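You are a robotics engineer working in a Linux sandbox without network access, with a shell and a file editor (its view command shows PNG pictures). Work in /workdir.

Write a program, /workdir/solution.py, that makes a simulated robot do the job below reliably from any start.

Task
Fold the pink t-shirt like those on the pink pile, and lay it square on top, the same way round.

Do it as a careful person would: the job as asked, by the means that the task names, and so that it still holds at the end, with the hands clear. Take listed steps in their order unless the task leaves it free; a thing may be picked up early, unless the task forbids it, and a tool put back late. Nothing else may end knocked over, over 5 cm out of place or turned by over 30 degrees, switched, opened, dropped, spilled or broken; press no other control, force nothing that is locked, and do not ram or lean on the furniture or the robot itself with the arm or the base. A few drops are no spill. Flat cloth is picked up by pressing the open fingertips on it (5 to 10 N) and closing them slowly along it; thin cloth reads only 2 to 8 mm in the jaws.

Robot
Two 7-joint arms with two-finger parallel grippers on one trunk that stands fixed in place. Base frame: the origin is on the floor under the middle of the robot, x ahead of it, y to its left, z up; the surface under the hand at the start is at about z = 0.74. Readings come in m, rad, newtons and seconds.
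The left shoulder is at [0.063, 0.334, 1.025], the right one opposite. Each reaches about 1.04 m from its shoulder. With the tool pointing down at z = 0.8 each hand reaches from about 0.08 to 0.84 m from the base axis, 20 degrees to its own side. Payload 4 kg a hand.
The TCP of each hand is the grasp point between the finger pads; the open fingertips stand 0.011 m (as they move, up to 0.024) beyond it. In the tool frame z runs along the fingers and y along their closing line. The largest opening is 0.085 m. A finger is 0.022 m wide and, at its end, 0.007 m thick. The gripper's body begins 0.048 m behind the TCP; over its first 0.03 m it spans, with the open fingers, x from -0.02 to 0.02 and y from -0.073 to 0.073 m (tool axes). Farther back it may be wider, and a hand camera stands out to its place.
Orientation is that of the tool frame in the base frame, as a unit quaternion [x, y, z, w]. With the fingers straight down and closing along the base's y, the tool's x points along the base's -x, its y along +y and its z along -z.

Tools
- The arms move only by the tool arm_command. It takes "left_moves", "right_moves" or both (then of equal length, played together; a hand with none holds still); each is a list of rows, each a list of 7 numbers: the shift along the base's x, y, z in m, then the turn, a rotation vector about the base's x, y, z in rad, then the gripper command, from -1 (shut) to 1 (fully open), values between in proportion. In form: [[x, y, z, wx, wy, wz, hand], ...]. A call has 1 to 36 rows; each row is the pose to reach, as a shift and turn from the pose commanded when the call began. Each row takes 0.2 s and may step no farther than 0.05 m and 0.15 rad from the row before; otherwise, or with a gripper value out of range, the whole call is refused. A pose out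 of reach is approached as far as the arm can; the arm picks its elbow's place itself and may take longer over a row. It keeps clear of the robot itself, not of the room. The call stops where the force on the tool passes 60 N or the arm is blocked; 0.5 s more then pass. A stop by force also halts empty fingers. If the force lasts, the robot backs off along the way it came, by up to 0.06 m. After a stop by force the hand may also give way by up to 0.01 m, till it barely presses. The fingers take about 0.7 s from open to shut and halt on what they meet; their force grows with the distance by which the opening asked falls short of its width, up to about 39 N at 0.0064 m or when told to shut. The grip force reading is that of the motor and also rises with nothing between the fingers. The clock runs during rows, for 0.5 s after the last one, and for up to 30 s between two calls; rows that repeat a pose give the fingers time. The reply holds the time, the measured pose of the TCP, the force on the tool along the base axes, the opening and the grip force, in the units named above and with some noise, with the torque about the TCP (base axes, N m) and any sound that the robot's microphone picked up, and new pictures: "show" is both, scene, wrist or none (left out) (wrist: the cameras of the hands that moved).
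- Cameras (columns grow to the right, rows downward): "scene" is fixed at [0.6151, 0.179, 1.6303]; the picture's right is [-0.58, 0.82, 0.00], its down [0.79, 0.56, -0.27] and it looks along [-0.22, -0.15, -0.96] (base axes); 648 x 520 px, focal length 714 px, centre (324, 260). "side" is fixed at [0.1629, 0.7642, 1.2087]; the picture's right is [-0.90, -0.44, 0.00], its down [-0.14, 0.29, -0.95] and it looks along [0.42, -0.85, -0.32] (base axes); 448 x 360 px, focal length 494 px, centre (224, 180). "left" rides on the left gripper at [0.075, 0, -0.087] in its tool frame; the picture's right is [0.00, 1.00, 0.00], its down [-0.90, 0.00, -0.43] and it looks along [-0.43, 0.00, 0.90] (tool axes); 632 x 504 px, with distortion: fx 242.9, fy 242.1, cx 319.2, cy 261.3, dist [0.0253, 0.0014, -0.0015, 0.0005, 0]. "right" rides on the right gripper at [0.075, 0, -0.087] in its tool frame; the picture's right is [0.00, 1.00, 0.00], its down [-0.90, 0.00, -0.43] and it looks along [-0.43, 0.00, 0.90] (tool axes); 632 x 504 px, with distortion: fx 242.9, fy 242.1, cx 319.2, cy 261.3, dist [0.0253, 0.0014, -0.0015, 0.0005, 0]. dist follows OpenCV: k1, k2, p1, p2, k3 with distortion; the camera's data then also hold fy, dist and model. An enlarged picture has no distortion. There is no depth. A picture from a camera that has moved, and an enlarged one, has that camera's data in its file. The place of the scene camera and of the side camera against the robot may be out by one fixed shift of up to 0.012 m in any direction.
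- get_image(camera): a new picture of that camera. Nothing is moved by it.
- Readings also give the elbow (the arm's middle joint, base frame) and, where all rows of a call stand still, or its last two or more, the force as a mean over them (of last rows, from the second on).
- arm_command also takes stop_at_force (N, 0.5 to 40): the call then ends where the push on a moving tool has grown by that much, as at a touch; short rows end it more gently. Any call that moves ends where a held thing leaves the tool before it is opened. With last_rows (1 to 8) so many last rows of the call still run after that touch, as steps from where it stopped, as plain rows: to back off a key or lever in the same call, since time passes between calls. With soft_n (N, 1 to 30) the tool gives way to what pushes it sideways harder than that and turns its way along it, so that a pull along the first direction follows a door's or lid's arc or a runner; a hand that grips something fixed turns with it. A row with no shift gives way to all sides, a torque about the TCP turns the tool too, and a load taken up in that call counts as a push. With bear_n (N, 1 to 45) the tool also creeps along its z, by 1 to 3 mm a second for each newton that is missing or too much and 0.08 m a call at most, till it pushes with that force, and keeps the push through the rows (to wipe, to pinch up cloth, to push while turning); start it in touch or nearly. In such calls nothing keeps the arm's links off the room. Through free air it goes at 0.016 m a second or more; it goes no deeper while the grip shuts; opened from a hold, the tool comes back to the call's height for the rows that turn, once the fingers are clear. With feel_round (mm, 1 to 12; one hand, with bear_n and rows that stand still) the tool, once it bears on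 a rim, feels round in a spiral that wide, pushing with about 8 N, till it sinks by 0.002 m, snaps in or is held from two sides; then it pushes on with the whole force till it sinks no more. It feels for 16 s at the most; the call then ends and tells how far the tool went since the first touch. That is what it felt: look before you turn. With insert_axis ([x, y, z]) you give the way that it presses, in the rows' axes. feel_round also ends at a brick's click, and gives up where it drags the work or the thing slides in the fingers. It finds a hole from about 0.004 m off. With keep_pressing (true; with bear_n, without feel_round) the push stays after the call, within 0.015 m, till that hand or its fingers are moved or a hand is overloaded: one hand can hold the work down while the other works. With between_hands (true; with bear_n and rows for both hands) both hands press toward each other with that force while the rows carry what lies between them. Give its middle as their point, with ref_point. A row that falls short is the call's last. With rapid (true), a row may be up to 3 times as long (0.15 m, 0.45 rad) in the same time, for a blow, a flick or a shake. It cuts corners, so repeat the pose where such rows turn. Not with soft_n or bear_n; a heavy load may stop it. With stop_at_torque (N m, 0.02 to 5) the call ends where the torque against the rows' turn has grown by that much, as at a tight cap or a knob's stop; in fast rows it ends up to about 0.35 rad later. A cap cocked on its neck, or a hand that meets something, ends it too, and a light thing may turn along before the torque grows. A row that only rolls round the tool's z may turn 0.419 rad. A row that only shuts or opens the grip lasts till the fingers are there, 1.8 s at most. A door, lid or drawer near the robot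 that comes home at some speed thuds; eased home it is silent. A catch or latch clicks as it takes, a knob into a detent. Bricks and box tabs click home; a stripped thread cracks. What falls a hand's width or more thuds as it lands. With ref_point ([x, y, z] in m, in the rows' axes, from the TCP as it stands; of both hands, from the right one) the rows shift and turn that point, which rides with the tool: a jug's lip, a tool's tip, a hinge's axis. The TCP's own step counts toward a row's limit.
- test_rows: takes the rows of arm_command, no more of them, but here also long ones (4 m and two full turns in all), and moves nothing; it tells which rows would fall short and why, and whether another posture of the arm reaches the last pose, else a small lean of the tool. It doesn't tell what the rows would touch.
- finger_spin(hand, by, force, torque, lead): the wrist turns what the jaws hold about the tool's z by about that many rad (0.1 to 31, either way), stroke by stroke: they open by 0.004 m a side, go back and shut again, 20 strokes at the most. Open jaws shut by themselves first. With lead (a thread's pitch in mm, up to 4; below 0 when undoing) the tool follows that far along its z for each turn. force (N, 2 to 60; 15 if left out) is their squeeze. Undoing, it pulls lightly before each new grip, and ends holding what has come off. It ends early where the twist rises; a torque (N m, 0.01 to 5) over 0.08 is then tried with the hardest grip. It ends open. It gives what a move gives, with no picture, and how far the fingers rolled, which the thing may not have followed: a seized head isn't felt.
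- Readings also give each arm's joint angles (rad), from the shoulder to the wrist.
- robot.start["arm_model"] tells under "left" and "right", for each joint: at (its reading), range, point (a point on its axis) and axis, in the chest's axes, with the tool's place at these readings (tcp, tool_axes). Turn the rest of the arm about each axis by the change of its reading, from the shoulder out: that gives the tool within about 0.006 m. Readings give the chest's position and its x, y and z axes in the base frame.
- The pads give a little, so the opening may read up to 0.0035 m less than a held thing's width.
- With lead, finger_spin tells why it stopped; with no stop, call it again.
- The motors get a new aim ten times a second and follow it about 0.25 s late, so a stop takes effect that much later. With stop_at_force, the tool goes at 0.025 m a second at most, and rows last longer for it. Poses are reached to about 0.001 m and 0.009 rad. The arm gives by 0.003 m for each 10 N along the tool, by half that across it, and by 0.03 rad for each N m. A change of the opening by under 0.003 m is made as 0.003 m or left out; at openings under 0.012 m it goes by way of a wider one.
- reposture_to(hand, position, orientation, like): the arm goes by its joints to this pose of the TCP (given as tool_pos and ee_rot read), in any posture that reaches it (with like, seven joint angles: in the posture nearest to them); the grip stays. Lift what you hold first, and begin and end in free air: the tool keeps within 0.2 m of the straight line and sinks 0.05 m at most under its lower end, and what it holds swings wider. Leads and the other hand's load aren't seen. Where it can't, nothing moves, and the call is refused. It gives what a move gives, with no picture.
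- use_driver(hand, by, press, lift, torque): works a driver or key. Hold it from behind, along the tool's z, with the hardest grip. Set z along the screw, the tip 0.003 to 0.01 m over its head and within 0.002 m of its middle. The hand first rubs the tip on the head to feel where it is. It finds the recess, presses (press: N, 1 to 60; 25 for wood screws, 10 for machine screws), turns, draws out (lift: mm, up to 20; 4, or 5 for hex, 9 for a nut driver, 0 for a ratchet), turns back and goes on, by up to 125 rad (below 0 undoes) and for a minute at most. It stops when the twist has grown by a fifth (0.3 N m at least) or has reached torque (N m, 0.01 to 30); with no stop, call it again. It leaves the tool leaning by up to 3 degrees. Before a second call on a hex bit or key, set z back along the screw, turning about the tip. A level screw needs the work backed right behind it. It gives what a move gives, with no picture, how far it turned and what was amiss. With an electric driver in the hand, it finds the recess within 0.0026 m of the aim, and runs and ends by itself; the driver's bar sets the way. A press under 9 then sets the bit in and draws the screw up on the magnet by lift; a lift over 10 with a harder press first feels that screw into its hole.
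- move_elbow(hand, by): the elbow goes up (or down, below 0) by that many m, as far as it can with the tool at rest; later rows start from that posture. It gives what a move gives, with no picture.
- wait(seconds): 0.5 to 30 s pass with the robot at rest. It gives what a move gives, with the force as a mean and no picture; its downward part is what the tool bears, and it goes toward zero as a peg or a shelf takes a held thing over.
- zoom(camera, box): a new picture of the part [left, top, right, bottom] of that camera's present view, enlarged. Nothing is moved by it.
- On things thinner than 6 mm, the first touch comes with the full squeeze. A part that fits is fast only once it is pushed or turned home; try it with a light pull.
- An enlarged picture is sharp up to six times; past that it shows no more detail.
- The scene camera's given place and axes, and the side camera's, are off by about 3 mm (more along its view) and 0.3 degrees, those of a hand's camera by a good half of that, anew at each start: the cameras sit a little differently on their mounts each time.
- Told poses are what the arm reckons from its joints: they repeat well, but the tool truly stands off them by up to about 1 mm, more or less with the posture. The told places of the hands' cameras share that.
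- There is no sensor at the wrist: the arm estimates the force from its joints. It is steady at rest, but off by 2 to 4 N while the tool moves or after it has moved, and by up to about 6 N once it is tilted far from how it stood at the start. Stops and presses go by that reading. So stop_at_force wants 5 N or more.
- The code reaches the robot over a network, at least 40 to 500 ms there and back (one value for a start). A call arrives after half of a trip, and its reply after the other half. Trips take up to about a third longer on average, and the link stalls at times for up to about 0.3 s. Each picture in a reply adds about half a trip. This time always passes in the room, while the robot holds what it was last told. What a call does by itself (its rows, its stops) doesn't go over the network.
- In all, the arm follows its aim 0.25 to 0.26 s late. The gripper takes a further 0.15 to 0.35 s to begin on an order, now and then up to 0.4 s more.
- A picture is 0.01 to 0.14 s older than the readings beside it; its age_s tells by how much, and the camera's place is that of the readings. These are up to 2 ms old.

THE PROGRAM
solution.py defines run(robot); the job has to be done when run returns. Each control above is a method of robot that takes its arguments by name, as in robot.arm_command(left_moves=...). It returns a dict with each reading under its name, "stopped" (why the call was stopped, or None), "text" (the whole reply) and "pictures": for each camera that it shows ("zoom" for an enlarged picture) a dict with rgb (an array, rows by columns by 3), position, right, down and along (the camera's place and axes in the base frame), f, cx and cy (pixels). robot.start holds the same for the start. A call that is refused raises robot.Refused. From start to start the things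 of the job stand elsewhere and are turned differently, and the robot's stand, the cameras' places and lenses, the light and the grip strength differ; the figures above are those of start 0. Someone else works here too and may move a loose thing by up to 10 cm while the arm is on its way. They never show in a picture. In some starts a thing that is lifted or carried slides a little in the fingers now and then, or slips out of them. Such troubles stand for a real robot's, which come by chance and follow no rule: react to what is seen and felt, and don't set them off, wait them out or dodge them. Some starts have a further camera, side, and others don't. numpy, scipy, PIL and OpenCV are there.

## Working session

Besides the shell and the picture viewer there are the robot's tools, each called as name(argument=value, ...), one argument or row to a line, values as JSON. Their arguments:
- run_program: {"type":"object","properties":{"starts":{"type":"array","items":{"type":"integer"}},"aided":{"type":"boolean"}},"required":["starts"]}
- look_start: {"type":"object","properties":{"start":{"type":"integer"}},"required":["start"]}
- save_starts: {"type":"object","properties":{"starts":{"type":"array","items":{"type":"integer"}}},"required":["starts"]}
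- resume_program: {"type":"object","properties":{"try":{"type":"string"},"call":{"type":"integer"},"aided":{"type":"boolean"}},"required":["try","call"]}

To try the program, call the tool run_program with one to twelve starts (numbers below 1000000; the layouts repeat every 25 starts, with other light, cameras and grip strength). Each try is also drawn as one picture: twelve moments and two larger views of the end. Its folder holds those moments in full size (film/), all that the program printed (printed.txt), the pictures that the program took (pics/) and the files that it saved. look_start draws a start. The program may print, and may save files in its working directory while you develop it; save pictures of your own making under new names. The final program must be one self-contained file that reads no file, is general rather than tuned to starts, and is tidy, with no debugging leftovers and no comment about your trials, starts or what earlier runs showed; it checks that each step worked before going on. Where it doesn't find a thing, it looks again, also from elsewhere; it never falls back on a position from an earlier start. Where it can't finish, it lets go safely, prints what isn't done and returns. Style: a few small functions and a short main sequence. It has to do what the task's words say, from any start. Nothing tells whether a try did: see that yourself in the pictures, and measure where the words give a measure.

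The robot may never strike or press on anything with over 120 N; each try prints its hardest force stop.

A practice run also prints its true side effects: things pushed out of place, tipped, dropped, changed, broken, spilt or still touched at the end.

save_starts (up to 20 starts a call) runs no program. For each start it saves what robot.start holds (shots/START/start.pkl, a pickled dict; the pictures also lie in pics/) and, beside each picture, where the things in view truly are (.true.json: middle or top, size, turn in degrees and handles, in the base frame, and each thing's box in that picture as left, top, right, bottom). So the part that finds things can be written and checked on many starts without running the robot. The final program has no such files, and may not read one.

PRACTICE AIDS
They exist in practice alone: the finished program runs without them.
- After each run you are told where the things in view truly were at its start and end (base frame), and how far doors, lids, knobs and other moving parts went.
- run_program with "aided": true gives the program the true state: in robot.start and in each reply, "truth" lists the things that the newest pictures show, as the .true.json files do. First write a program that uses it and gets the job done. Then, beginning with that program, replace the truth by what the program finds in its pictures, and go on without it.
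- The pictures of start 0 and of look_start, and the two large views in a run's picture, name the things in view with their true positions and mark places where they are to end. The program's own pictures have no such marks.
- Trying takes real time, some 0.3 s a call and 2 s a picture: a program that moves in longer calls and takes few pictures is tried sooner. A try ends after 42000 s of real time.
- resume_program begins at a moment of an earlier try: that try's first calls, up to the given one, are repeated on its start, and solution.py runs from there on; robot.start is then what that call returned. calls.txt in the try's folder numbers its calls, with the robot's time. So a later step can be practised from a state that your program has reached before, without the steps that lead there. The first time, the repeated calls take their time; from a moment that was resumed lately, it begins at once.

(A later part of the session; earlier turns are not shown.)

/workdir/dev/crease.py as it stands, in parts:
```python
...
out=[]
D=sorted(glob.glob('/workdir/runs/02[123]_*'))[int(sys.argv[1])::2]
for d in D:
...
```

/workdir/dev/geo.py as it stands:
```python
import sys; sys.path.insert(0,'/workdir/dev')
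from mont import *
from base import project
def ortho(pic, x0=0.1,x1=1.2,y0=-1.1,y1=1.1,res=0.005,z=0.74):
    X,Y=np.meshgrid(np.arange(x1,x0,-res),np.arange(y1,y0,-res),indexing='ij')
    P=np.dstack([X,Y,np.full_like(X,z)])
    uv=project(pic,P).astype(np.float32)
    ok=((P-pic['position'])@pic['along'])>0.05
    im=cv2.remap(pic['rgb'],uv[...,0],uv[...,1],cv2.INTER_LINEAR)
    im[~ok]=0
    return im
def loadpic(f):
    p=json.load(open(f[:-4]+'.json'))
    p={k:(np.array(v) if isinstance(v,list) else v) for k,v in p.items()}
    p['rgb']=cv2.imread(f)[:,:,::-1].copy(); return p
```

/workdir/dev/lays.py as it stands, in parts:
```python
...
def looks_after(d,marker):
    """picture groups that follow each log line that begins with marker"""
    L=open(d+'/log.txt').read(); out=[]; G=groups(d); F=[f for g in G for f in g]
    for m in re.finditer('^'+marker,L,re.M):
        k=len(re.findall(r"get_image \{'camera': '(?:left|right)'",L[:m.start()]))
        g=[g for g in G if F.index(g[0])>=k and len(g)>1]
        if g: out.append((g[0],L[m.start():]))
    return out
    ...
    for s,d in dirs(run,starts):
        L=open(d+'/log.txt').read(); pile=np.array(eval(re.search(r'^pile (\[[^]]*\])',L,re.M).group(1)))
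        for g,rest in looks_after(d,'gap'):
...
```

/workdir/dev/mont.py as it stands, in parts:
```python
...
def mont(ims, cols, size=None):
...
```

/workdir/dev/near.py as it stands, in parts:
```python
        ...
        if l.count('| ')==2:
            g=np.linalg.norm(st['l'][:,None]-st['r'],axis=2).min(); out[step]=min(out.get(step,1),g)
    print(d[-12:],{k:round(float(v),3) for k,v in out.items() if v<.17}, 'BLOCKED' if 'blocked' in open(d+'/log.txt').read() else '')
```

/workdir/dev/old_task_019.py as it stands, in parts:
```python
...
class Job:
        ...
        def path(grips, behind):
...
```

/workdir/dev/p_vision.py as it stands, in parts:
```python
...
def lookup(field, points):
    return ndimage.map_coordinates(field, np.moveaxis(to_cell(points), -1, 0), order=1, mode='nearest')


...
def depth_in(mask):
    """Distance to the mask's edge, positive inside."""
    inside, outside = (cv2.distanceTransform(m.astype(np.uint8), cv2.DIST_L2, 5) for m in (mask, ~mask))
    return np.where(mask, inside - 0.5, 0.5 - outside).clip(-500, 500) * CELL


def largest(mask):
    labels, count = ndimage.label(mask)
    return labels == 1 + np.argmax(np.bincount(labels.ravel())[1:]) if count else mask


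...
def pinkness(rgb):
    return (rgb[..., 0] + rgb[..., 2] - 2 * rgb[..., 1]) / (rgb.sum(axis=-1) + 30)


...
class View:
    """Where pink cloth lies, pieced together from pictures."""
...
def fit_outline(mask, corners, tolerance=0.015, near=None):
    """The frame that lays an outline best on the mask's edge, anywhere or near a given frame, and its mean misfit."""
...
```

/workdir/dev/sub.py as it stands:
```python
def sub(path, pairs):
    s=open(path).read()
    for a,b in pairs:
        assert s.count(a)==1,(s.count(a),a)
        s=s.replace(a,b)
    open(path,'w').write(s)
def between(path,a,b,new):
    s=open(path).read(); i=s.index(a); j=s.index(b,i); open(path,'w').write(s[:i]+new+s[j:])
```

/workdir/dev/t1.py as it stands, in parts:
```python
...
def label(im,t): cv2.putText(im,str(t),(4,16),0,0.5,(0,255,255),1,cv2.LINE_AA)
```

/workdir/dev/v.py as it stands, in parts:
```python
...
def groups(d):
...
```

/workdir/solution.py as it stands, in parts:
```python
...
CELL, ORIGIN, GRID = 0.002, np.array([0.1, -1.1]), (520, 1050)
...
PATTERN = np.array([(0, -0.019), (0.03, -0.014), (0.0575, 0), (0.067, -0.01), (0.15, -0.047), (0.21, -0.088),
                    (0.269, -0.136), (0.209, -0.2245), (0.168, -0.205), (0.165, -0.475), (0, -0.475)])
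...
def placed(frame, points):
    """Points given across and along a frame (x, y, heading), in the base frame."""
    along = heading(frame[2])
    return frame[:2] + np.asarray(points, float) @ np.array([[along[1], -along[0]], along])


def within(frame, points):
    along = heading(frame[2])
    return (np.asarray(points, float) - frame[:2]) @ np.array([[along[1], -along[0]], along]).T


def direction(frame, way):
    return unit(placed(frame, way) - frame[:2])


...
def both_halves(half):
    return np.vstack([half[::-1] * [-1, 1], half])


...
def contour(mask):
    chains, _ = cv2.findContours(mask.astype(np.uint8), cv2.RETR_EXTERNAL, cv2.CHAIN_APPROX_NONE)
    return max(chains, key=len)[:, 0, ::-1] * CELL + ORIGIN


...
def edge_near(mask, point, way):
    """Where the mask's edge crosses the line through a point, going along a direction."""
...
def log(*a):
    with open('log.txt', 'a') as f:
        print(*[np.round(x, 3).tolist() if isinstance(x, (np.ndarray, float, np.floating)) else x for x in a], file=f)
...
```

```bash
cd /workdir/dev && cat > crease2.py <<'E'
import sys,pickle; sys.path.insert(0,'/workdir')
from solution import *
np.set_printoptions(precision=3,suppress=True,linewidth=200)
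R=pickle.load(open('../tmp/crease0.pkl','rb'))+pickle.load(open('../tmp/crease1.pkl','rb')); rows=[]
NECK=both_halves(np.vstack([PATTERN[:4],(0.08,-0.016)]))
for r in sorted(R,key=lambda r:r['d']):
    M=[np.unpackbits(m)[:GRID[0]*GRID[1]].reshape(GRID)>0 for m in r['masks']]; F=r['frames']
    def collar(m,f):
        e=within(f,contour(m)); H=[]
        for s in (-1,1):
            q=e[(abs(e[:,0]-s*.0575)<.035)&(e[:,1]>-.06)]; H.append(q[q[:,1]>q[:,1].max()-.003].mean(axis=0))
        return np.array(H)
    H=[collar(m,f) for m,f in zip(M,F)]; C=[h.mean(axis=0) for h in H]
    c1=within(F[1],edge_near(M[1],placed(F[1],(.09,C[1][1]-.05)),direction(F[1],(1,0))))[0]-C[1][0]
    c=[s*(within(F[2],edge_near(M[2],placed(F[2],(s*.09,C[2][1]-.05)),direction(F[2],(s,0))))[0]-C[2][0]) for s in (1,-1)]
    row=[C[0][0],r['sides'][0][1][0],r['sides'][0][1][1],c1,c[0],-C[1][0],-r['sides'][1][1][0],r['sides'][1][1][1],c[1],(c[0]-c[1])/2,r['final'],r['swing']]; rows.append(row)
    print(r['d'][-8:],np.array(row),np.array([h[1,0]-h[0,0] for h in H]))
X=np.array(rows); print(np.nanmean(X,axis=0),np.nanstd(X,axis=0),sep='\n')
def reg(y,cols):
    ok=~np.isnan(X[:,y]); A=np.c_[np.ones(ok.sum()),X[ok][:,cols]-X[ok][:,cols].mean(axis=0)]; w=np.linalg.lstsq(A,X[ok,y],rcond=None)[0]; print(y,cols,w,'rest',np.std(A@w-X[ok,y]).round(4),'of',np.std(X[ok,y]).round(4))
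reg(4,[0]);reg(4,[0,1]);reg(4,[0,1,2]);reg(8,[5]);reg(8,[5,6]);reg(8,[5,6,7]);reg(10,[9]);reg(10,[9,11])
E
python3 crease2.py
```

```text
_start11 [-0.001  0.254 -0.138  0.087  0.088 -0.001  0.246 -0.151  0.088  0.       nan  1.6  ] [0.11  0.112 0.113]
_start11 [-0.007  0.252 -0.154  0.088  0.091  0.002  0.251 -0.152  0.093 -0.001  0.008  1.6  ] [0.104 0.106 0.109]
_start12 [ 0.005  0.25  -0.146  0.083  0.082 -0.003  0.249 -0.135  0.099 -0.008 -0.008  1.9  ] [0.1   0.106 0.107]
_start12 [-0.005  0.251 -0.151  0.081  0.084 -0.     0.247 -0.15   0.099 -0.007  0.017  1.6  ] [0.104 0.105 0.108]
_start13 [-0.001  0.25  -0.143  0.086  0.089 -0.002  0.249 -0.135  0.094 -0.003  0.041  1.6  ] [0.103 0.107 0.107]
_start13 [ 0.001  0.244 -0.153  0.083  0.083 -0.001  0.251 -0.139  0.098 -0.008 -0.017  1.6  ] [0.099 0.103 0.104]
_start14 [ 0.001  0.253 -0.154  0.083  0.08   0.004  0.25  -0.143  0.099 -0.009    nan  1.9  ] [0.102 0.107 0.103]
_start14 [ 0.001  0.255 -0.143  0.079  0.082 -0.008  0.215 -0.188  0.111 -0.015 -0.014  1.9  ] [0.109 0.109 0.111]
_start21 [-0.002  0.25  -0.145  0.093  0.094  0.004  0.255 -0.151  0.095 -0.       nan -1.9  ] [0.103 0.111 0.109]
_start21 [ 0.01   0.247 -0.15   0.085  0.086 -0.003  0.235 -0.157  0.098 -0.006 -0.016 -1.9  ] [0.11  0.112 0.113]
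start301 [-0.002  0.249 -0.153  0.089  0.088 -0.001  0.244 -0.145  0.095 -0.003  0.007 -1.3  ] [0.11  0.11  0.111]
start302 [-0.002  0.257 -0.144  0.086  0.087 -0.004  0.247 -0.142  0.092 -0.003  0.025 -1.3  ] [0.112 0.113 0.112]
start302 [ 0.002  0.254 -0.151  0.082  0.088 -0.005  0.226 -0.174  0.099 -0.006  0.033 -1.3  ] [0.112 0.113 0.113]
start302 [ 0.003  0.255 -0.145  0.084  0.083 -0.002  0.249 -0.142  0.092 -0.004  0.008 -1.3  ] [0.111 0.114 0.113]
start303 [-0.004  0.25  -0.144  0.085  0.086 -0.004  0.246 -0.141  0.087 -0.     0.026 -1.3  ] [0.097 0.1   0.101]
start303 [-0.009  0.222 -0.117  0.089  0.09   0.003  0.247 -0.144  0.086  0.002  0.005 -1.3  ] [0.104 0.101 0.105]
start308 [-0.004  0.246 -0.145  0.087  0.09  -0.001  0.252 -0.141  0.093 -0.001  0.003  1.6  ] [0.103 0.106 0.107]
start311 [ 0.005  0.248 -0.145  0.09   0.092  0.001  0.248 -0.138  0.087  0.002  0.005  1.6  ] [0.107 0.109 0.112]
start312 [ 0.001  0.245 -0.141  0.092  0.092  0.004  0.244 -0.157  0.091  0.001 -0.003  1.6  ] [0.107 0.109 0.108]
start313 [-0.001  0.249 -0.148  0.087  0.089 -0.001  0.253 -0.142  0.09  -0.    -0.012  1.6  ] [0.105 0.108 0.11 ]
start314 [ 0.013  0.231 -0.117  0.108  0.113  0.014  0.252 -0.148  0.076  0.019  0.017  1.6  ] [0.104 0.108 0.109]Traceback (most recent call last):
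  File "/workdir/dev/crease2.py", line 13, in <module>
    H=[collar(m,f) for m,f in zip(M,F)]; C=[h.mean(axis=0) for h in H]
       ~~~~~~^^^^^
  File "/workdir/dev/crease2.py", line 11, in collar
    q=e[(abs(e[:,0]-s*.0575)<.035)&(e[:,1]>-.06)]; H.append(q[q[:,1]>q[:,1].max()-.003].mean(axis=0))
                                                                     ~~~~~~~~~~^^
    return umr_maximum(a, axis, None, out, keepdims, initial, where)
ValueError: zero-size array to reduction operation maximum which has no identity
```

```bash
cd /workdir/dev && python3 - <<'E'
from sub import sub
sub('crease2.py',[('''    def collar(m,f):
        e=within(f,contour(m)); H=[]
        for s in (-1,1):
            q=e[(abs(e[:,0]-s*.0575)<.035)&(e[:,1]>-.06)]; H.append(q[q[:,1]>q[:,1].max()-.003].mean(axis=0))
        return np.array(H)
    H=[collar(m,f) for m,f in zip(M,F)]; C=[h.mean(axis=0) for h in H]
''','''    H=[fit_outline(m,NECK,.02,f) for m,f in zip(M,F)]; C=[within(f,h[0][:2]) for h,f in zip(H,F)]
    if max(h[1] for h in H)>.01: print(r['d'],'bad'); continue
'''),("np.array([h[1,0]-h[0,0] for h in H])","np.array([h[1] for h in H])"),
("    print(r['d'][-8:],np","    if abs(row[9])>.005 or abs(row[0])>.006: print(r['d'][-8:],np")])
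E
python3 crease2.py
```

```text
_start11 [-0.008  0.252 -0.154  0.089  0.092  0.003  0.251 -0.152  0.093 -0.001  0.008  1.6  ] [0.002 0.002 0.002]
_start12 [ 0.005  0.25  -0.146  0.082  0.082 -0.004  0.249 -0.135  0.099 -0.009 -0.008  1.9  ] [0.003 0.003 0.003]
_start12 [-0.006  0.251 -0.151  0.081  0.085  0.     0.247 -0.15   0.097 -0.006  0.017  1.6  ] [0.002 0.002 0.001]
_start13 [ 0.001  0.244 -0.153  0.082  0.083 -0.002  0.251 -0.139  0.098 -0.008 -0.017  1.6  ] [0.003 0.002 0.002]
_start14 [ 0.001  0.253 -0.154  0.083  0.082  0.004  0.25  -0.143  0.098 -0.008    nan  1.9  ] [0.002 0.002 0.002]
_start14 [ 0.002  0.255 -0.143  0.078  0.081 -0.01   0.215 -0.188  0.112 -0.016 -0.014  1.9  ] [0.002 0.002 0.002]
_start21 [ 0.008  0.247 -0.15   0.084  0.087 -0.004  0.235 -0.157  0.096 -0.005 -0.016 -1.9  ] [0.002 0.003 0.003]
start302 [ 0.003  0.254 -0.151  0.083  0.086 -0.006  0.226 -0.174  0.102 -0.008  0.033 -1.3  ] [0.002 0.002 0.002]
start302 [ 0.003  0.255 -0.145  0.08   0.082 -0.004  0.249 -0.142  0.093 -0.005  0.008 -1.3  ] [0.002 0.002 0.002]
start303 [-0.007  0.222 -0.117  0.088  0.089  0.002  0.247 -0.144  0.087  0.001  0.005 -1.3  ] [0.002 0.002 0.002]
start314 [ 0.014  0.231 -0.117  0.11   0.113  0.014  0.252 -0.148  0.075  0.019  0.017  1.6  ] [0.003 0.003 0.002]
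022_start315 bad
start416 [-0.011  0.236 -0.135  0.1    0.103  0.009  0.259 -0.15   0.078  0.013  0.02  -1.3  ] [0.003 0.002 0.002]
start416 [-0.008  0.247 -0.15   0.083  0.088 -0.003  0.246 -0.147  0.084  0.002  0.026 -1.3  ] [0.002 0.002 0.002]
start416 [-0.01   0.226 -0.146  0.092  0.094  0.003  0.249 -0.147  0.079  0.008  0.026 -1.3  ] [0.002 0.002 0.002]
start416 [-0.004  0.22  -0.116  0.091  0.094  0.002  0.25  -0.149  0.08   0.007  0.013  1.6  ] [0.002 0.002 0.002]
start424 [-0.003  0.249 -0.146  0.078  0.08  -0.012  0.245 -0.127  0.101 -0.01  -0.019 -1.3  ] [0.002 0.002 0.002]
start427 [-0.003  0.254 -0.14   0.092  0.095  0.001  0.258 -0.148  0.084  0.005    nan -1.3  ] [0.002 0.002 0.002]
1_start0 [ 0.001  0.25  -0.16   0.074  0.078 -0.008  0.244 -0.143  0.105 -0.014  0.015  1.9  ] [0.004 0.004 0.003]
1_start1 [-0.001  0.25  -0.151  0.081  0.086 -0.008  0.248 -0.135  0.096 -0.005 -0.007 -1.3  ] [0.003 0.003 0.003]
1_start2 [ 0.     0.249 -0.144  0.087  0.09   0.003  0.254 -0.157  0.101 -0.005  0.036 -1.3  ] [0.002 0.002 0.002]
1_start2 [ 0.002  0.255 -0.154  0.079  0.079 -0.005  0.25  -0.144  0.1   -0.011  0.02  -1.3  ] [0.002 0.001 0.001]
1_start3 [-0.013  0.246 -0.124  0.085  0.088 -0.001  0.244 -0.145  0.092 -0.002 -0.006 -1.6  ] [0.003 0.003 0.003]
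1_start5 [-0.008  0.229 -0.163  0.084  0.085 -0.004  0.251 -0.142  0.104 -0.009    nan  1.9  ] [0.003 0.003 0.003]
1_start5 [-0.008  0.234 -0.165  0.091  0.089 -0.001  0.252 -0.143  0.105 -0.008 -0.001  1.6  ] [0.003 0.004 0.004]
1_start7 [-0.004  0.246 -0.137  0.09   0.09  -0.003  0.249 -0.142  0.107 -0.008    nan  1.6  ] [0.003 0.003 0.003]
1_start7 [ 0.     0.251 -0.154  0.08   0.084 -0.003  0.235 -0.16   0.099 -0.008 -0.012  1.6  ] [0.002 0.002 0.002]
[-0.001  0.247 -0.145  0.087  0.089 -0.001  0.248 -0.146  0.093 -0.002  0.006  0.173]
[0.005 0.008 0.01  0.006 0.006 0.004 0.007 0.01  0.008 0.006 0.015 1.551]
4 [0] [0.089 0.002] rest 0.0057 of 0.0057
4 [0, 1] [ 0.089  0.155 -0.302] rest 0.0052 of 0.0057
4 [0, 1, 2] [ 0.089  0.11  -0.195  0.247] rest 0.0046 of 0.0057
8 [5] [ 0.093 -1.046] rest 0.0059 of 0.0075
8 [5, 6] [ 0.093 -0.92  -0.143] rest 0.0059 of 0.0075
8 [5, 6, 7] [ 0.093 -1.251  0.198 -0.266] rest 0.0057 of 0.0075
10 [9] [0.006 0.659] rest 0.0142 of 0.0148
10 [9, 11] [ 0.006  0.621 -0.002] rest 0.0138 of 0.0148
```

```bash
cd /workdir/dev && python3 - <<'E'
s=open('near.py').read()
s=s.replace("out[step]=min(out.get(step,1),g)","""D=np.linalg.norm(st['l'][:,None]-st['r'],axis=2)
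            if g<.1: print(d[-8:],step,round(g,3),[int(i) for i in np.unravel_index(D.argmin(),D.shape)],re.sub(r'F\\[.*?\\] |real=\\d+ |t=\\S+ ','',l)[:215].strip())""")
s=s[:s.rindex("    print(d[-12:]")]
open('near2.py','w').write(s)
E
python3 near2.py '02[0123]'; python3 - <<'E'
import sys,glob,re; sys.path.insert(0,'/workdir')
from solution import *
U=[]
for d in glob.glob('/workdir/runs/021_*')+glob.glob('/workdir/runs/019_*'):
    L=open(d+'/log.txt').read()
    for m in re.finditer(r'^state (\[[^]]*\]).*\nside 1',L,re.M):
        t=re.findall(r'truth (\[\[.*?\]\]) (\[.*?\])',L[:m.start()])[-1]; U.append(within(np.array(eval(m.group(1))),eval(t[1])[:2]))
print(len(U),np.mean(U,axis=0),np.std(U,axis=0))
E
```

```text
_start13 side 0.085 [3, 7] #444 rows=13 | l:[0.6554, 0.0944, 0.7686] w0.002 e[0.32, 0.0, 1.08] q [0.9, 1.4, 0.6, 0.7, 0.3, 1.4, -0.7] | r:[0.369, 0.1576, 0.7681] w0.0024 e[0.46, -0.28, 1.15] q [0.1, 1.3, -1.0, 2.1, -0.2, -0.7, -0.1]
_start13 side 0.085 [3, 7] #445 rows=1 | l:[0.6562, 0.0942, 0.7712] w0.0356 e[0.32, 0.0, 1.08] q [0.9, 1.4, 0.6, 0.7, 0.3, 1.4, -0.7] | r:[0.3693, 0.159, 0.7709] w0.0356 e[0.46, -0.28, 1.15] q [0.1, 1.3, -1.0, 2.1, -0.2, -0.7, -0.1]
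_start14 side 0.093 [0, 3] #462 rows=10 | l:[0.6061, 0.1806, 0.7683] w0.0024 e[0.31, 0.03, 1.17] q [0.9, 1.2, 0.4, 1.3, 0.6, 1.1, -1.1] | r:[0.3802, 0.1945, 0.7699] w0.0024 e[0.19, 0.01, 1.24] q [1.2, 1.0, 0.5, 2.1, -2.5, 1.1, 1.7]
_start14 side 0.093 [0, 3] #463 rows=1 | l:[0.6071, 0.1819, 0.7721] w0.0356 e[0.31, 0.03, 1.17] q [0.9, 1.2, 0.4, 1.3, 0.6, 1.1, -1.1] | r:[0.3807, 0.1954, 0.7718] w0.0356 e[0.19, 0.01, 1.24] q [1.2, 1.0, 0.5, 2.1, -2.5, 1.1, 1.7]
1_start2 packet 0.09 [7, 1] #167 rows=8 rapid | l:[0.4844, 0.2194, 0.8408] w0.04 e[0.13, 0.03, 1.31] q [1.4, 0.8, 1.0, 2.4, -0.1, -0.3, -0.9] | r:[0.6514, 0.2769, 0.8467] w0.04 e[0.27, 0.02, 1.13] q [1.0, 1.3, 1.0, 0.5, -0.8, 1.1, -0.2]
1_start5 side 0.095 [3, 7] #62 rows=1 | l:[0.7016, 0.1087, 0.771] w0.0351 e[0.33, 0.01, 1.08] q [0.9, 1.4, 0.5, 0.7, 0.5, 1.3, -0.9] | r:[0.4004, 0.1637, 0.772] w0.0351 e[0.46, -0.28, 1.14] q [0.1, 1.3, -1.0, 2.1, -0.2, -0.7, -0.0]
1_start7 side 0.091 [0, 9] #48 rows=8 rapid | l:[0.6117, -0.0646, 0.8439] w0.0396 e[0.34, 0.08, 1.22] q [0.7, 1.1, 0.4, 0.7, -0.3, 1.4, -0.5] | r:[0.2946, 0.0093, 0.84] w0.04 e[0.13, -0.12, 1.38] q [1.3, 0.5, 0.4, 1.9, -0.3, 0.7, -0.7]
start410 side 0.098 [1, 8] #48 rows=8 rapid | l:[0.5787, -0.0173, 0.8414] w0.0408 e[0.3, 0.08, 1.27] q [0.8, 1.0, 0.5, 1.1, -0.4, 1.2, -0.3] | r:[0.2863, 0.0512, 0.8401] w0.0401 e[0.12, -0.1, 1.37] q [1.3, 0.6, 0.5, 1.8, -0.4, 0.8, -0.7]
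start419 side 0.086 [1, 8] #50 rows=8 rapid | l:[0.6448, 0.0264, 0.8413] w0.0405 e[0.34, 0.14, 1.27] q [0.6, 0.9, 0.3, 1.0, -0.2, 1.1, -0.4] | r:[0.3452, 0.1069, 0.84] w0.0405 e[0.16, -0.06, 1.34] q [1.2, 0.7, 0.4, 1.5, -0.4, 0.9, -0.7]
start427 stack 0.097 [6, 1] #95 rows=34 | l:[0.4783, 0.1741, 0.7737] w0.0043 e[0.25, 0.09, 1.32] q [0.9, 0.8, 0.3, 2.4, -0.7, -0.6, -0.3] | r:[0.6395, 0.1798, 0.7745] w0.0049 e[0.27, 0.02, 1.12] q [1.0, 1.3, 1.0, 0.7, -0.9, 1.2, -0.4] STOP sto
start427 packet 0.088 [6, 1] #207 rows=3 | l:[0.4484, 0.1819, 0.8009] w0.0397 e[0.2, 0.09, 1.34] q [1.1, 0.7, 0.4, 2.4, -0.8, -0.5, -0.2] | r:[0.6125, 0.2188, 0.7936] w0.0405 e[0.27, 0.02, 1.13] q [1.1, 1.3, 0.9, 0.6, -0.7, 1.2, -0.4]  NOTE lef
start427 stack 0.099 [6, 3] #210 rows=36 | l:[0.4598, 0.171, 0.7772] w0.0041 e[0.35, 0.2, 1.3] q [0.4, 0.9, -0.5, 2.3, -1.2, -1.0, 0.3] | r:[0.6202, 0.2007, 0.7734] w0.0049 e[0.27, 0.01, 1.14] q [1.0, 1.3, 0.8, 0.7, -0.8, 1.1, -0.3] STOP stopp
38 [-0.00234776 -0.01699726] [0.00518227 0.00246855]
```

```bash
cd /workdir/dev && cat > sleeves.py <<'E'
from lays import *
for d in sorted(glob.glob('/workdir/runs/02[0123]_*'))[int(sys.argv[1])::2]:
    L=open(d+'/log.txt').read(); G=groups(d); F=[f for g in G for f in g]
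    for m in re.finditer(r'^state (\[[^]]*\]) (\S+) (\S+).*\n(plan|setback an edge)',L,re.M):
        pile=np.array(eval(re.findall(r'^pile (\[[^]]*\])',L[:m.start()],re.M)[-1])); f=np.array(eval(m.group(1)))
        k=len(re.findall(r"get_image \{'camera': '(?:left|right)'",L[:m.start()])); g=[g for g in G if F.index(g[0])<k][-1]
        mk=largest(View([loadpic(x) for x in g],.745,pile).cloth); dep=depth_in(mk)
        nxt=re.search(r'^(side 1|middle|plan|setback)',L[m.end():],re.M)
        print(*np.round(sorted(lookup(dep,placed(f,[(-.21,-.11),(.21,-.11)]))),3),*np.round(sorted(lookup(dep,placed(f,[(-.24,-.14),(.24,-.14)]))),3),d[-12:],m.group(2),m.group(3),m.group(4),'->',nxt and nxt.group(1))
E
(python3 sleeves.py 0 > ../tmp/s0 & python3 sleeves.py 1 > ../tmp/s1; wait); cat ../tmp/s0 ../tmp/s1 | sort -g | head -24; echo; cat ../tmp/s0 ../tmp/s1 | wc -l;  cat ../tmp/s0 ../tmp/s1 | grep -v 'side 1'
```

```text
-0.214 -0.129 -0.221 -0.121 020_start307 0.006 0.114 plan -> side 1
-0.197 -0.051 -0.208 -0.032 023_start419 0.005 0.107 plan -> side 1
-0.121 -0.004 -0.129 0.002 023_start423 0.005 0.117 plan -> side 1
-0.082 0.02 -0.101 0.024 023_start424 0.004 0.104 plan -> side 1
-0.066 0.017 -0.109 0.023 022_start302 0.007 0.104 setback an edge -> middle
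-0.038 0.018 -0.079 0.021 023_start427 0.006 0.097 setback an edge -> middle
-0.038 0.019 -0.081 0.021 023_start427 0.006 0.094 setback an edge -> middle
-0.03 0.018 -0.074 0.021 023_start427 0.006 0.093 setback an edge -> None
-0.007 0.013 -0.006 0.018 022_start312 0.007 0.106 plan -> plan
-0.006 0.019 -0.017 0.022 /021_start14 0.005 0.116 plan -> side 1
-0.004 0.019 -0.018 0.022 022_start302 0.006 0.115 plan -> side 1
0.001 0.015 -0.005 0.021 020_start310 0.006 0.107 plan -> side 1
0.003 0.017 -0.001 0.02 s/021_start7 0.006 0.12 plan -> side 1
0.004 0.017 -0.036 0.021 020_start300 0.005 0.116 plan -> side 1
0.004 0.018 -0.034 0.021 023_start416 0.005 0.117 plan -> side 1
0.005 0.017 -0.032 0.022 /021_start12 0.005 0.113 plan -> side 1
0.005 0.017 -0.034 0.021 023_start416 0.005 0.117 plan -> side 1
0.006 0.014 0.007 0.021 023_start427 0.005 0.106 plan -> side 1
0.007 0.016 -0.021 0.018 /021_start21 0.007 0.111 plan -> side 1
0.01 0.016 -0.004 0.021 s/021_start2 0.005 0.114 plan -> side 1
0.011 0.017 -0.002 0.024 023_start427 0.006 0.093 plan -> side 1
0.011 0.017 0.001 0.021 s/021_start8 0.005 0.124 plan -> side 1
0.012 0.015 -0.03 0.019 022_start303 0.005 0.113 plan -> side 1
0.012 0.017 0.011 0.021 020_start319 0.004 0.113 plan -> side 1

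85
0.017 0.017 0.006 0.02 /021_start11 0.003 0.114 plan -> plan
0.022 0.024 0.01 0.013 /021_start11 0.006 0.16 plan -> plan
0.017 0.023 0.01 0.012 /021_start11 0.005 0.164 plan -> plan
0.018 0.023 0.012 0.014 /021_start11 0.005 0.167 plan -> plan
0.018 0.019 0.012 0.015 /021_start11 0.005 0.166 plan -> plan
0.018 0.019 0.013 0.014 /021_start11 0.005 0.165 plan -> plan
0.019 0.022 0.012 0.012 /021_start11 0.005 0.165 plan -> plan
0.017 0.019 0.012 0.015 /021_start11 0.005 0.165 plan -> plan
0.017 0.021 0.012 0.014 /021_start11 0.005 0.165 plan -> setback
0.021 0.023 -0.003 0.02 /021_start11 0.006 0.1 plan -> plan
0.013 0.015 0.01 0.021 s/021_start1 0.005 0.109 plan -> setback
0.017 0.02 -0.008 0.01 /021_start14 0.006 0.096 plan -> plan
0.017 0.019 -0.01 0.013 /021_start14 0.009 0.159 plan -> setback
-0.066 0.017 -0.109 0.023 022_start302 0.007 0.104 setback an edge -> middle
-0.007 0.013 -0.006 0.018 022_start312 0.007 0.106 plan -> plan
-0.038 0.018 -0.079 0.021 023_start427 0.006 0.097 setback an edge -> middle
-0.038 0.019 -0.081 0.021 023_start427 0.006 0.094 setback an edge -> middle
-0.03 0.018 -0.074 0.021 023_start427 0.006 0.093 setback an edge -> None
```

```bash
cd /workdir/dev && cat > neck.py <<'E'
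from lays import *
T={402:(.725,-.359),452:(.709,-.36),409:(.618,-.323),434:(.616,-.322),424:(.678,-.328),449:(.664,-.352),416:(.642,-.344),441:(.648,-.332),410:(.552,-.196),419:(.643,-.134),423:(.692,-.3)}
X=[]
for d in sorted(glob.glob('/workdir/runs/019_*')+glob.glob('/workdir/runs/02[13]_*')):
    L=open(d+'/log.txt').read(); K=sorted(glob.glob(d+'/k*top.jpg')); C=list(re.finditer(r'^(check \[.*?\] \[.*?\] \[(.*?),|returned)',L,re.M))
    for k,m in zip(K,C):
        if not m.group(2): continue
        pile=np.array(eval(re.findall(r'^pile (\[[^]]*\])',L[:m.start()],re.M)[-1])); t=re.findall(r'truth (\[\[.*?\]\]) (\[.*?\])',L[:m.start()])
        if t: n=eval(t[-1][1])[:2]
        elif m is C[-1]: n=T[int(d[-3:])]
        else: continue
        im=cv2.imread(k)[...,::-1].astype(float); pk=pinkness(im)>.115; cl=largest(ndimage.binary_fill_holes(pk)); pr=cl&~pk
        v,u=np.nonzero(pr); u=(u-170)/1e3; v=(170-v)/1e3; top=v>np.median(v)
        cv,cu=np.nonzero(cl)
        X.append([within(pile,n)[0],float(m.group(2)),u.mean(),u[top].mean(),(cu.mean()-170)/1e3])
X=np.array(X); X=X[abs(X[:,0])<.06]; print(len(X),X.mean(axis=0).round(4),X.std(axis=0).round(4))
for c in ([1],[2],[3],[1,2]):
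    A=np.c_[np.ones(len(X)),X[:,c]]; w=np.linalg.lstsq(A,X[:,0],rcond=None)[0]; print(c,w.round(3),np.std(A@w-X[:,0]).round(4))
print(np.std(X[:,0]-X[:,1]).round(4)); print(X[(abs(X[:,:2])>.019).any(axis=1)].round(3))
E
python3 neck.py
```

```text
53 [ 0.0031  0.0073 -0.0011  0.0003  0.0009] [0.0099 0.0128 0.0072 0.0076 0.0051]
[1] [-0.002  0.685] 0.0045
[2] [0.004 0.946] 0.0072
[3] [0.003 1.044] 0.0059
[1, 2] [-0.001  0.579  0.301] 0.0042
0.0061
[[ 0.019  0.027  0.014  0.016  0.004]
 [ 0.014  0.021  0.013  0.015  0.009]
 [ 0.014  0.023  0.014  0.015  0.01 ]
 [ 0.012  0.02   0.002  0.005  0.003]
 [ 0.013  0.021  0.003  0.005  0.004]
 [ 0.017  0.041 -0.016 -0.012 -0.015]
 [ 0.021  0.036  0.008  0.012  0.011]
 [ 0.011  0.02   0.003  0.005  0.012]]
```

```bash
cd /workdir/dev && cat > ridge.py <<'E'
from lays import *
X=[]
for d in sorted(glob.glob('/workdir/runs/019_*')+glob.glob('/workdir/runs/02[0123]_*')):
    L=open(d+'/log.txt').read(); K=sorted(glob.glob(d+'/k*top.jpg')); C=list(re.finditer(r'^(check \[.*?\] \[.*?\] \[(.*?),|returned)',L,re.M))
    for k,m in zip(K,C):
        if not m.group(2) or L[m.end():].split('\n')[1].startswith('tuck'): continue
        t=re.findall(r'truth \[\[.*?\]\] \[.*?\] \S+ (\S+)',L[:m.start()])
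        im=cv2.imread(k)[...,::-1].astype(float); pk=pinkness(im)>.115; ok=ndimage.binary_erosion(pinkness(im)>.8*np.median(pinkness(im)[pk]),iterations=4)
        g=ndimage.gaussian_gradient_magnitude(np.log(im[...,0]+10),1.5)*ok; g=g[130:290,95:245]
        X.append((float((g>.025).mean()),k,t[-1] if t else ''))
X.sort(reverse=True); print(len(X),[(round(a,3),z) for a,_,z in X])
ims=[]
for a,k,z in X[:12]:
    im=cv2.imread(k); label(im,f'{k[14:-8]} {a:.3f} {z}'); ims.append(im)
cv2.imwrite('/workdir/tmp/a.png',mont(ims,4))
E
python3 ridge.py
```

```text
71 [(0.059, '0.823'), (0.042, '0.819'), (0.033, ''), (0.027, ''), (0.02, ''), (0.018, '0.821'), (0.017, ''), (0.017, ''), (0.017, '0.822'), (0.016, ''), (0.015, '0.819'), (0.015, '0.817'), (0.012, '0.825'), (0.011, '0.82'), (0.011, ''), (0.01, ''), (0.01, ''), (0.009, ''), (0.009, ''), (0.009, '0.816'), (0.008, '0.815'), (0.008, ''), (0.008, '0.817'), (0.008, '0.822'), (0.007, '0.823'), (0.005, ''), (0.005, ''), (0.005, ''), (0.004, '0.821'), (0.003, '0.822'), (0.003, ''), (0.003, ''), (0.003, ''), (0.002, ''), (0.002, ''), (0.002, '0.819'), (0.002, '0.82'), (0.002, ''), (0.002, ''), (0.002, ''), (0.001, ''), (0.001, ''), (0.001, ''), (0.001, ''), (0.001, '0.817'), (0.001, '0.819'), (0.001, ''), (0.001, '0.819'), (0.001, ''), (0.001, ''), (0.001, '0.821'), (0.001, '0.819'), (0.0, ''), (0.0, '0.817'), (0.0, '0.818'), (0.0, '0.82'), (0.0, '0.822'), (0.0, ''), (0.0, ''), (0.0, ''), (0.0, '0.814'), (0.0, ''), (0.0, ''), (0.0, ''), (0.0, ''), (0.0, '0.819'), (0.0, ''), (0.0, ''), (0.0, ''), (0.0, ''), (0.0, '0.824')]
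```

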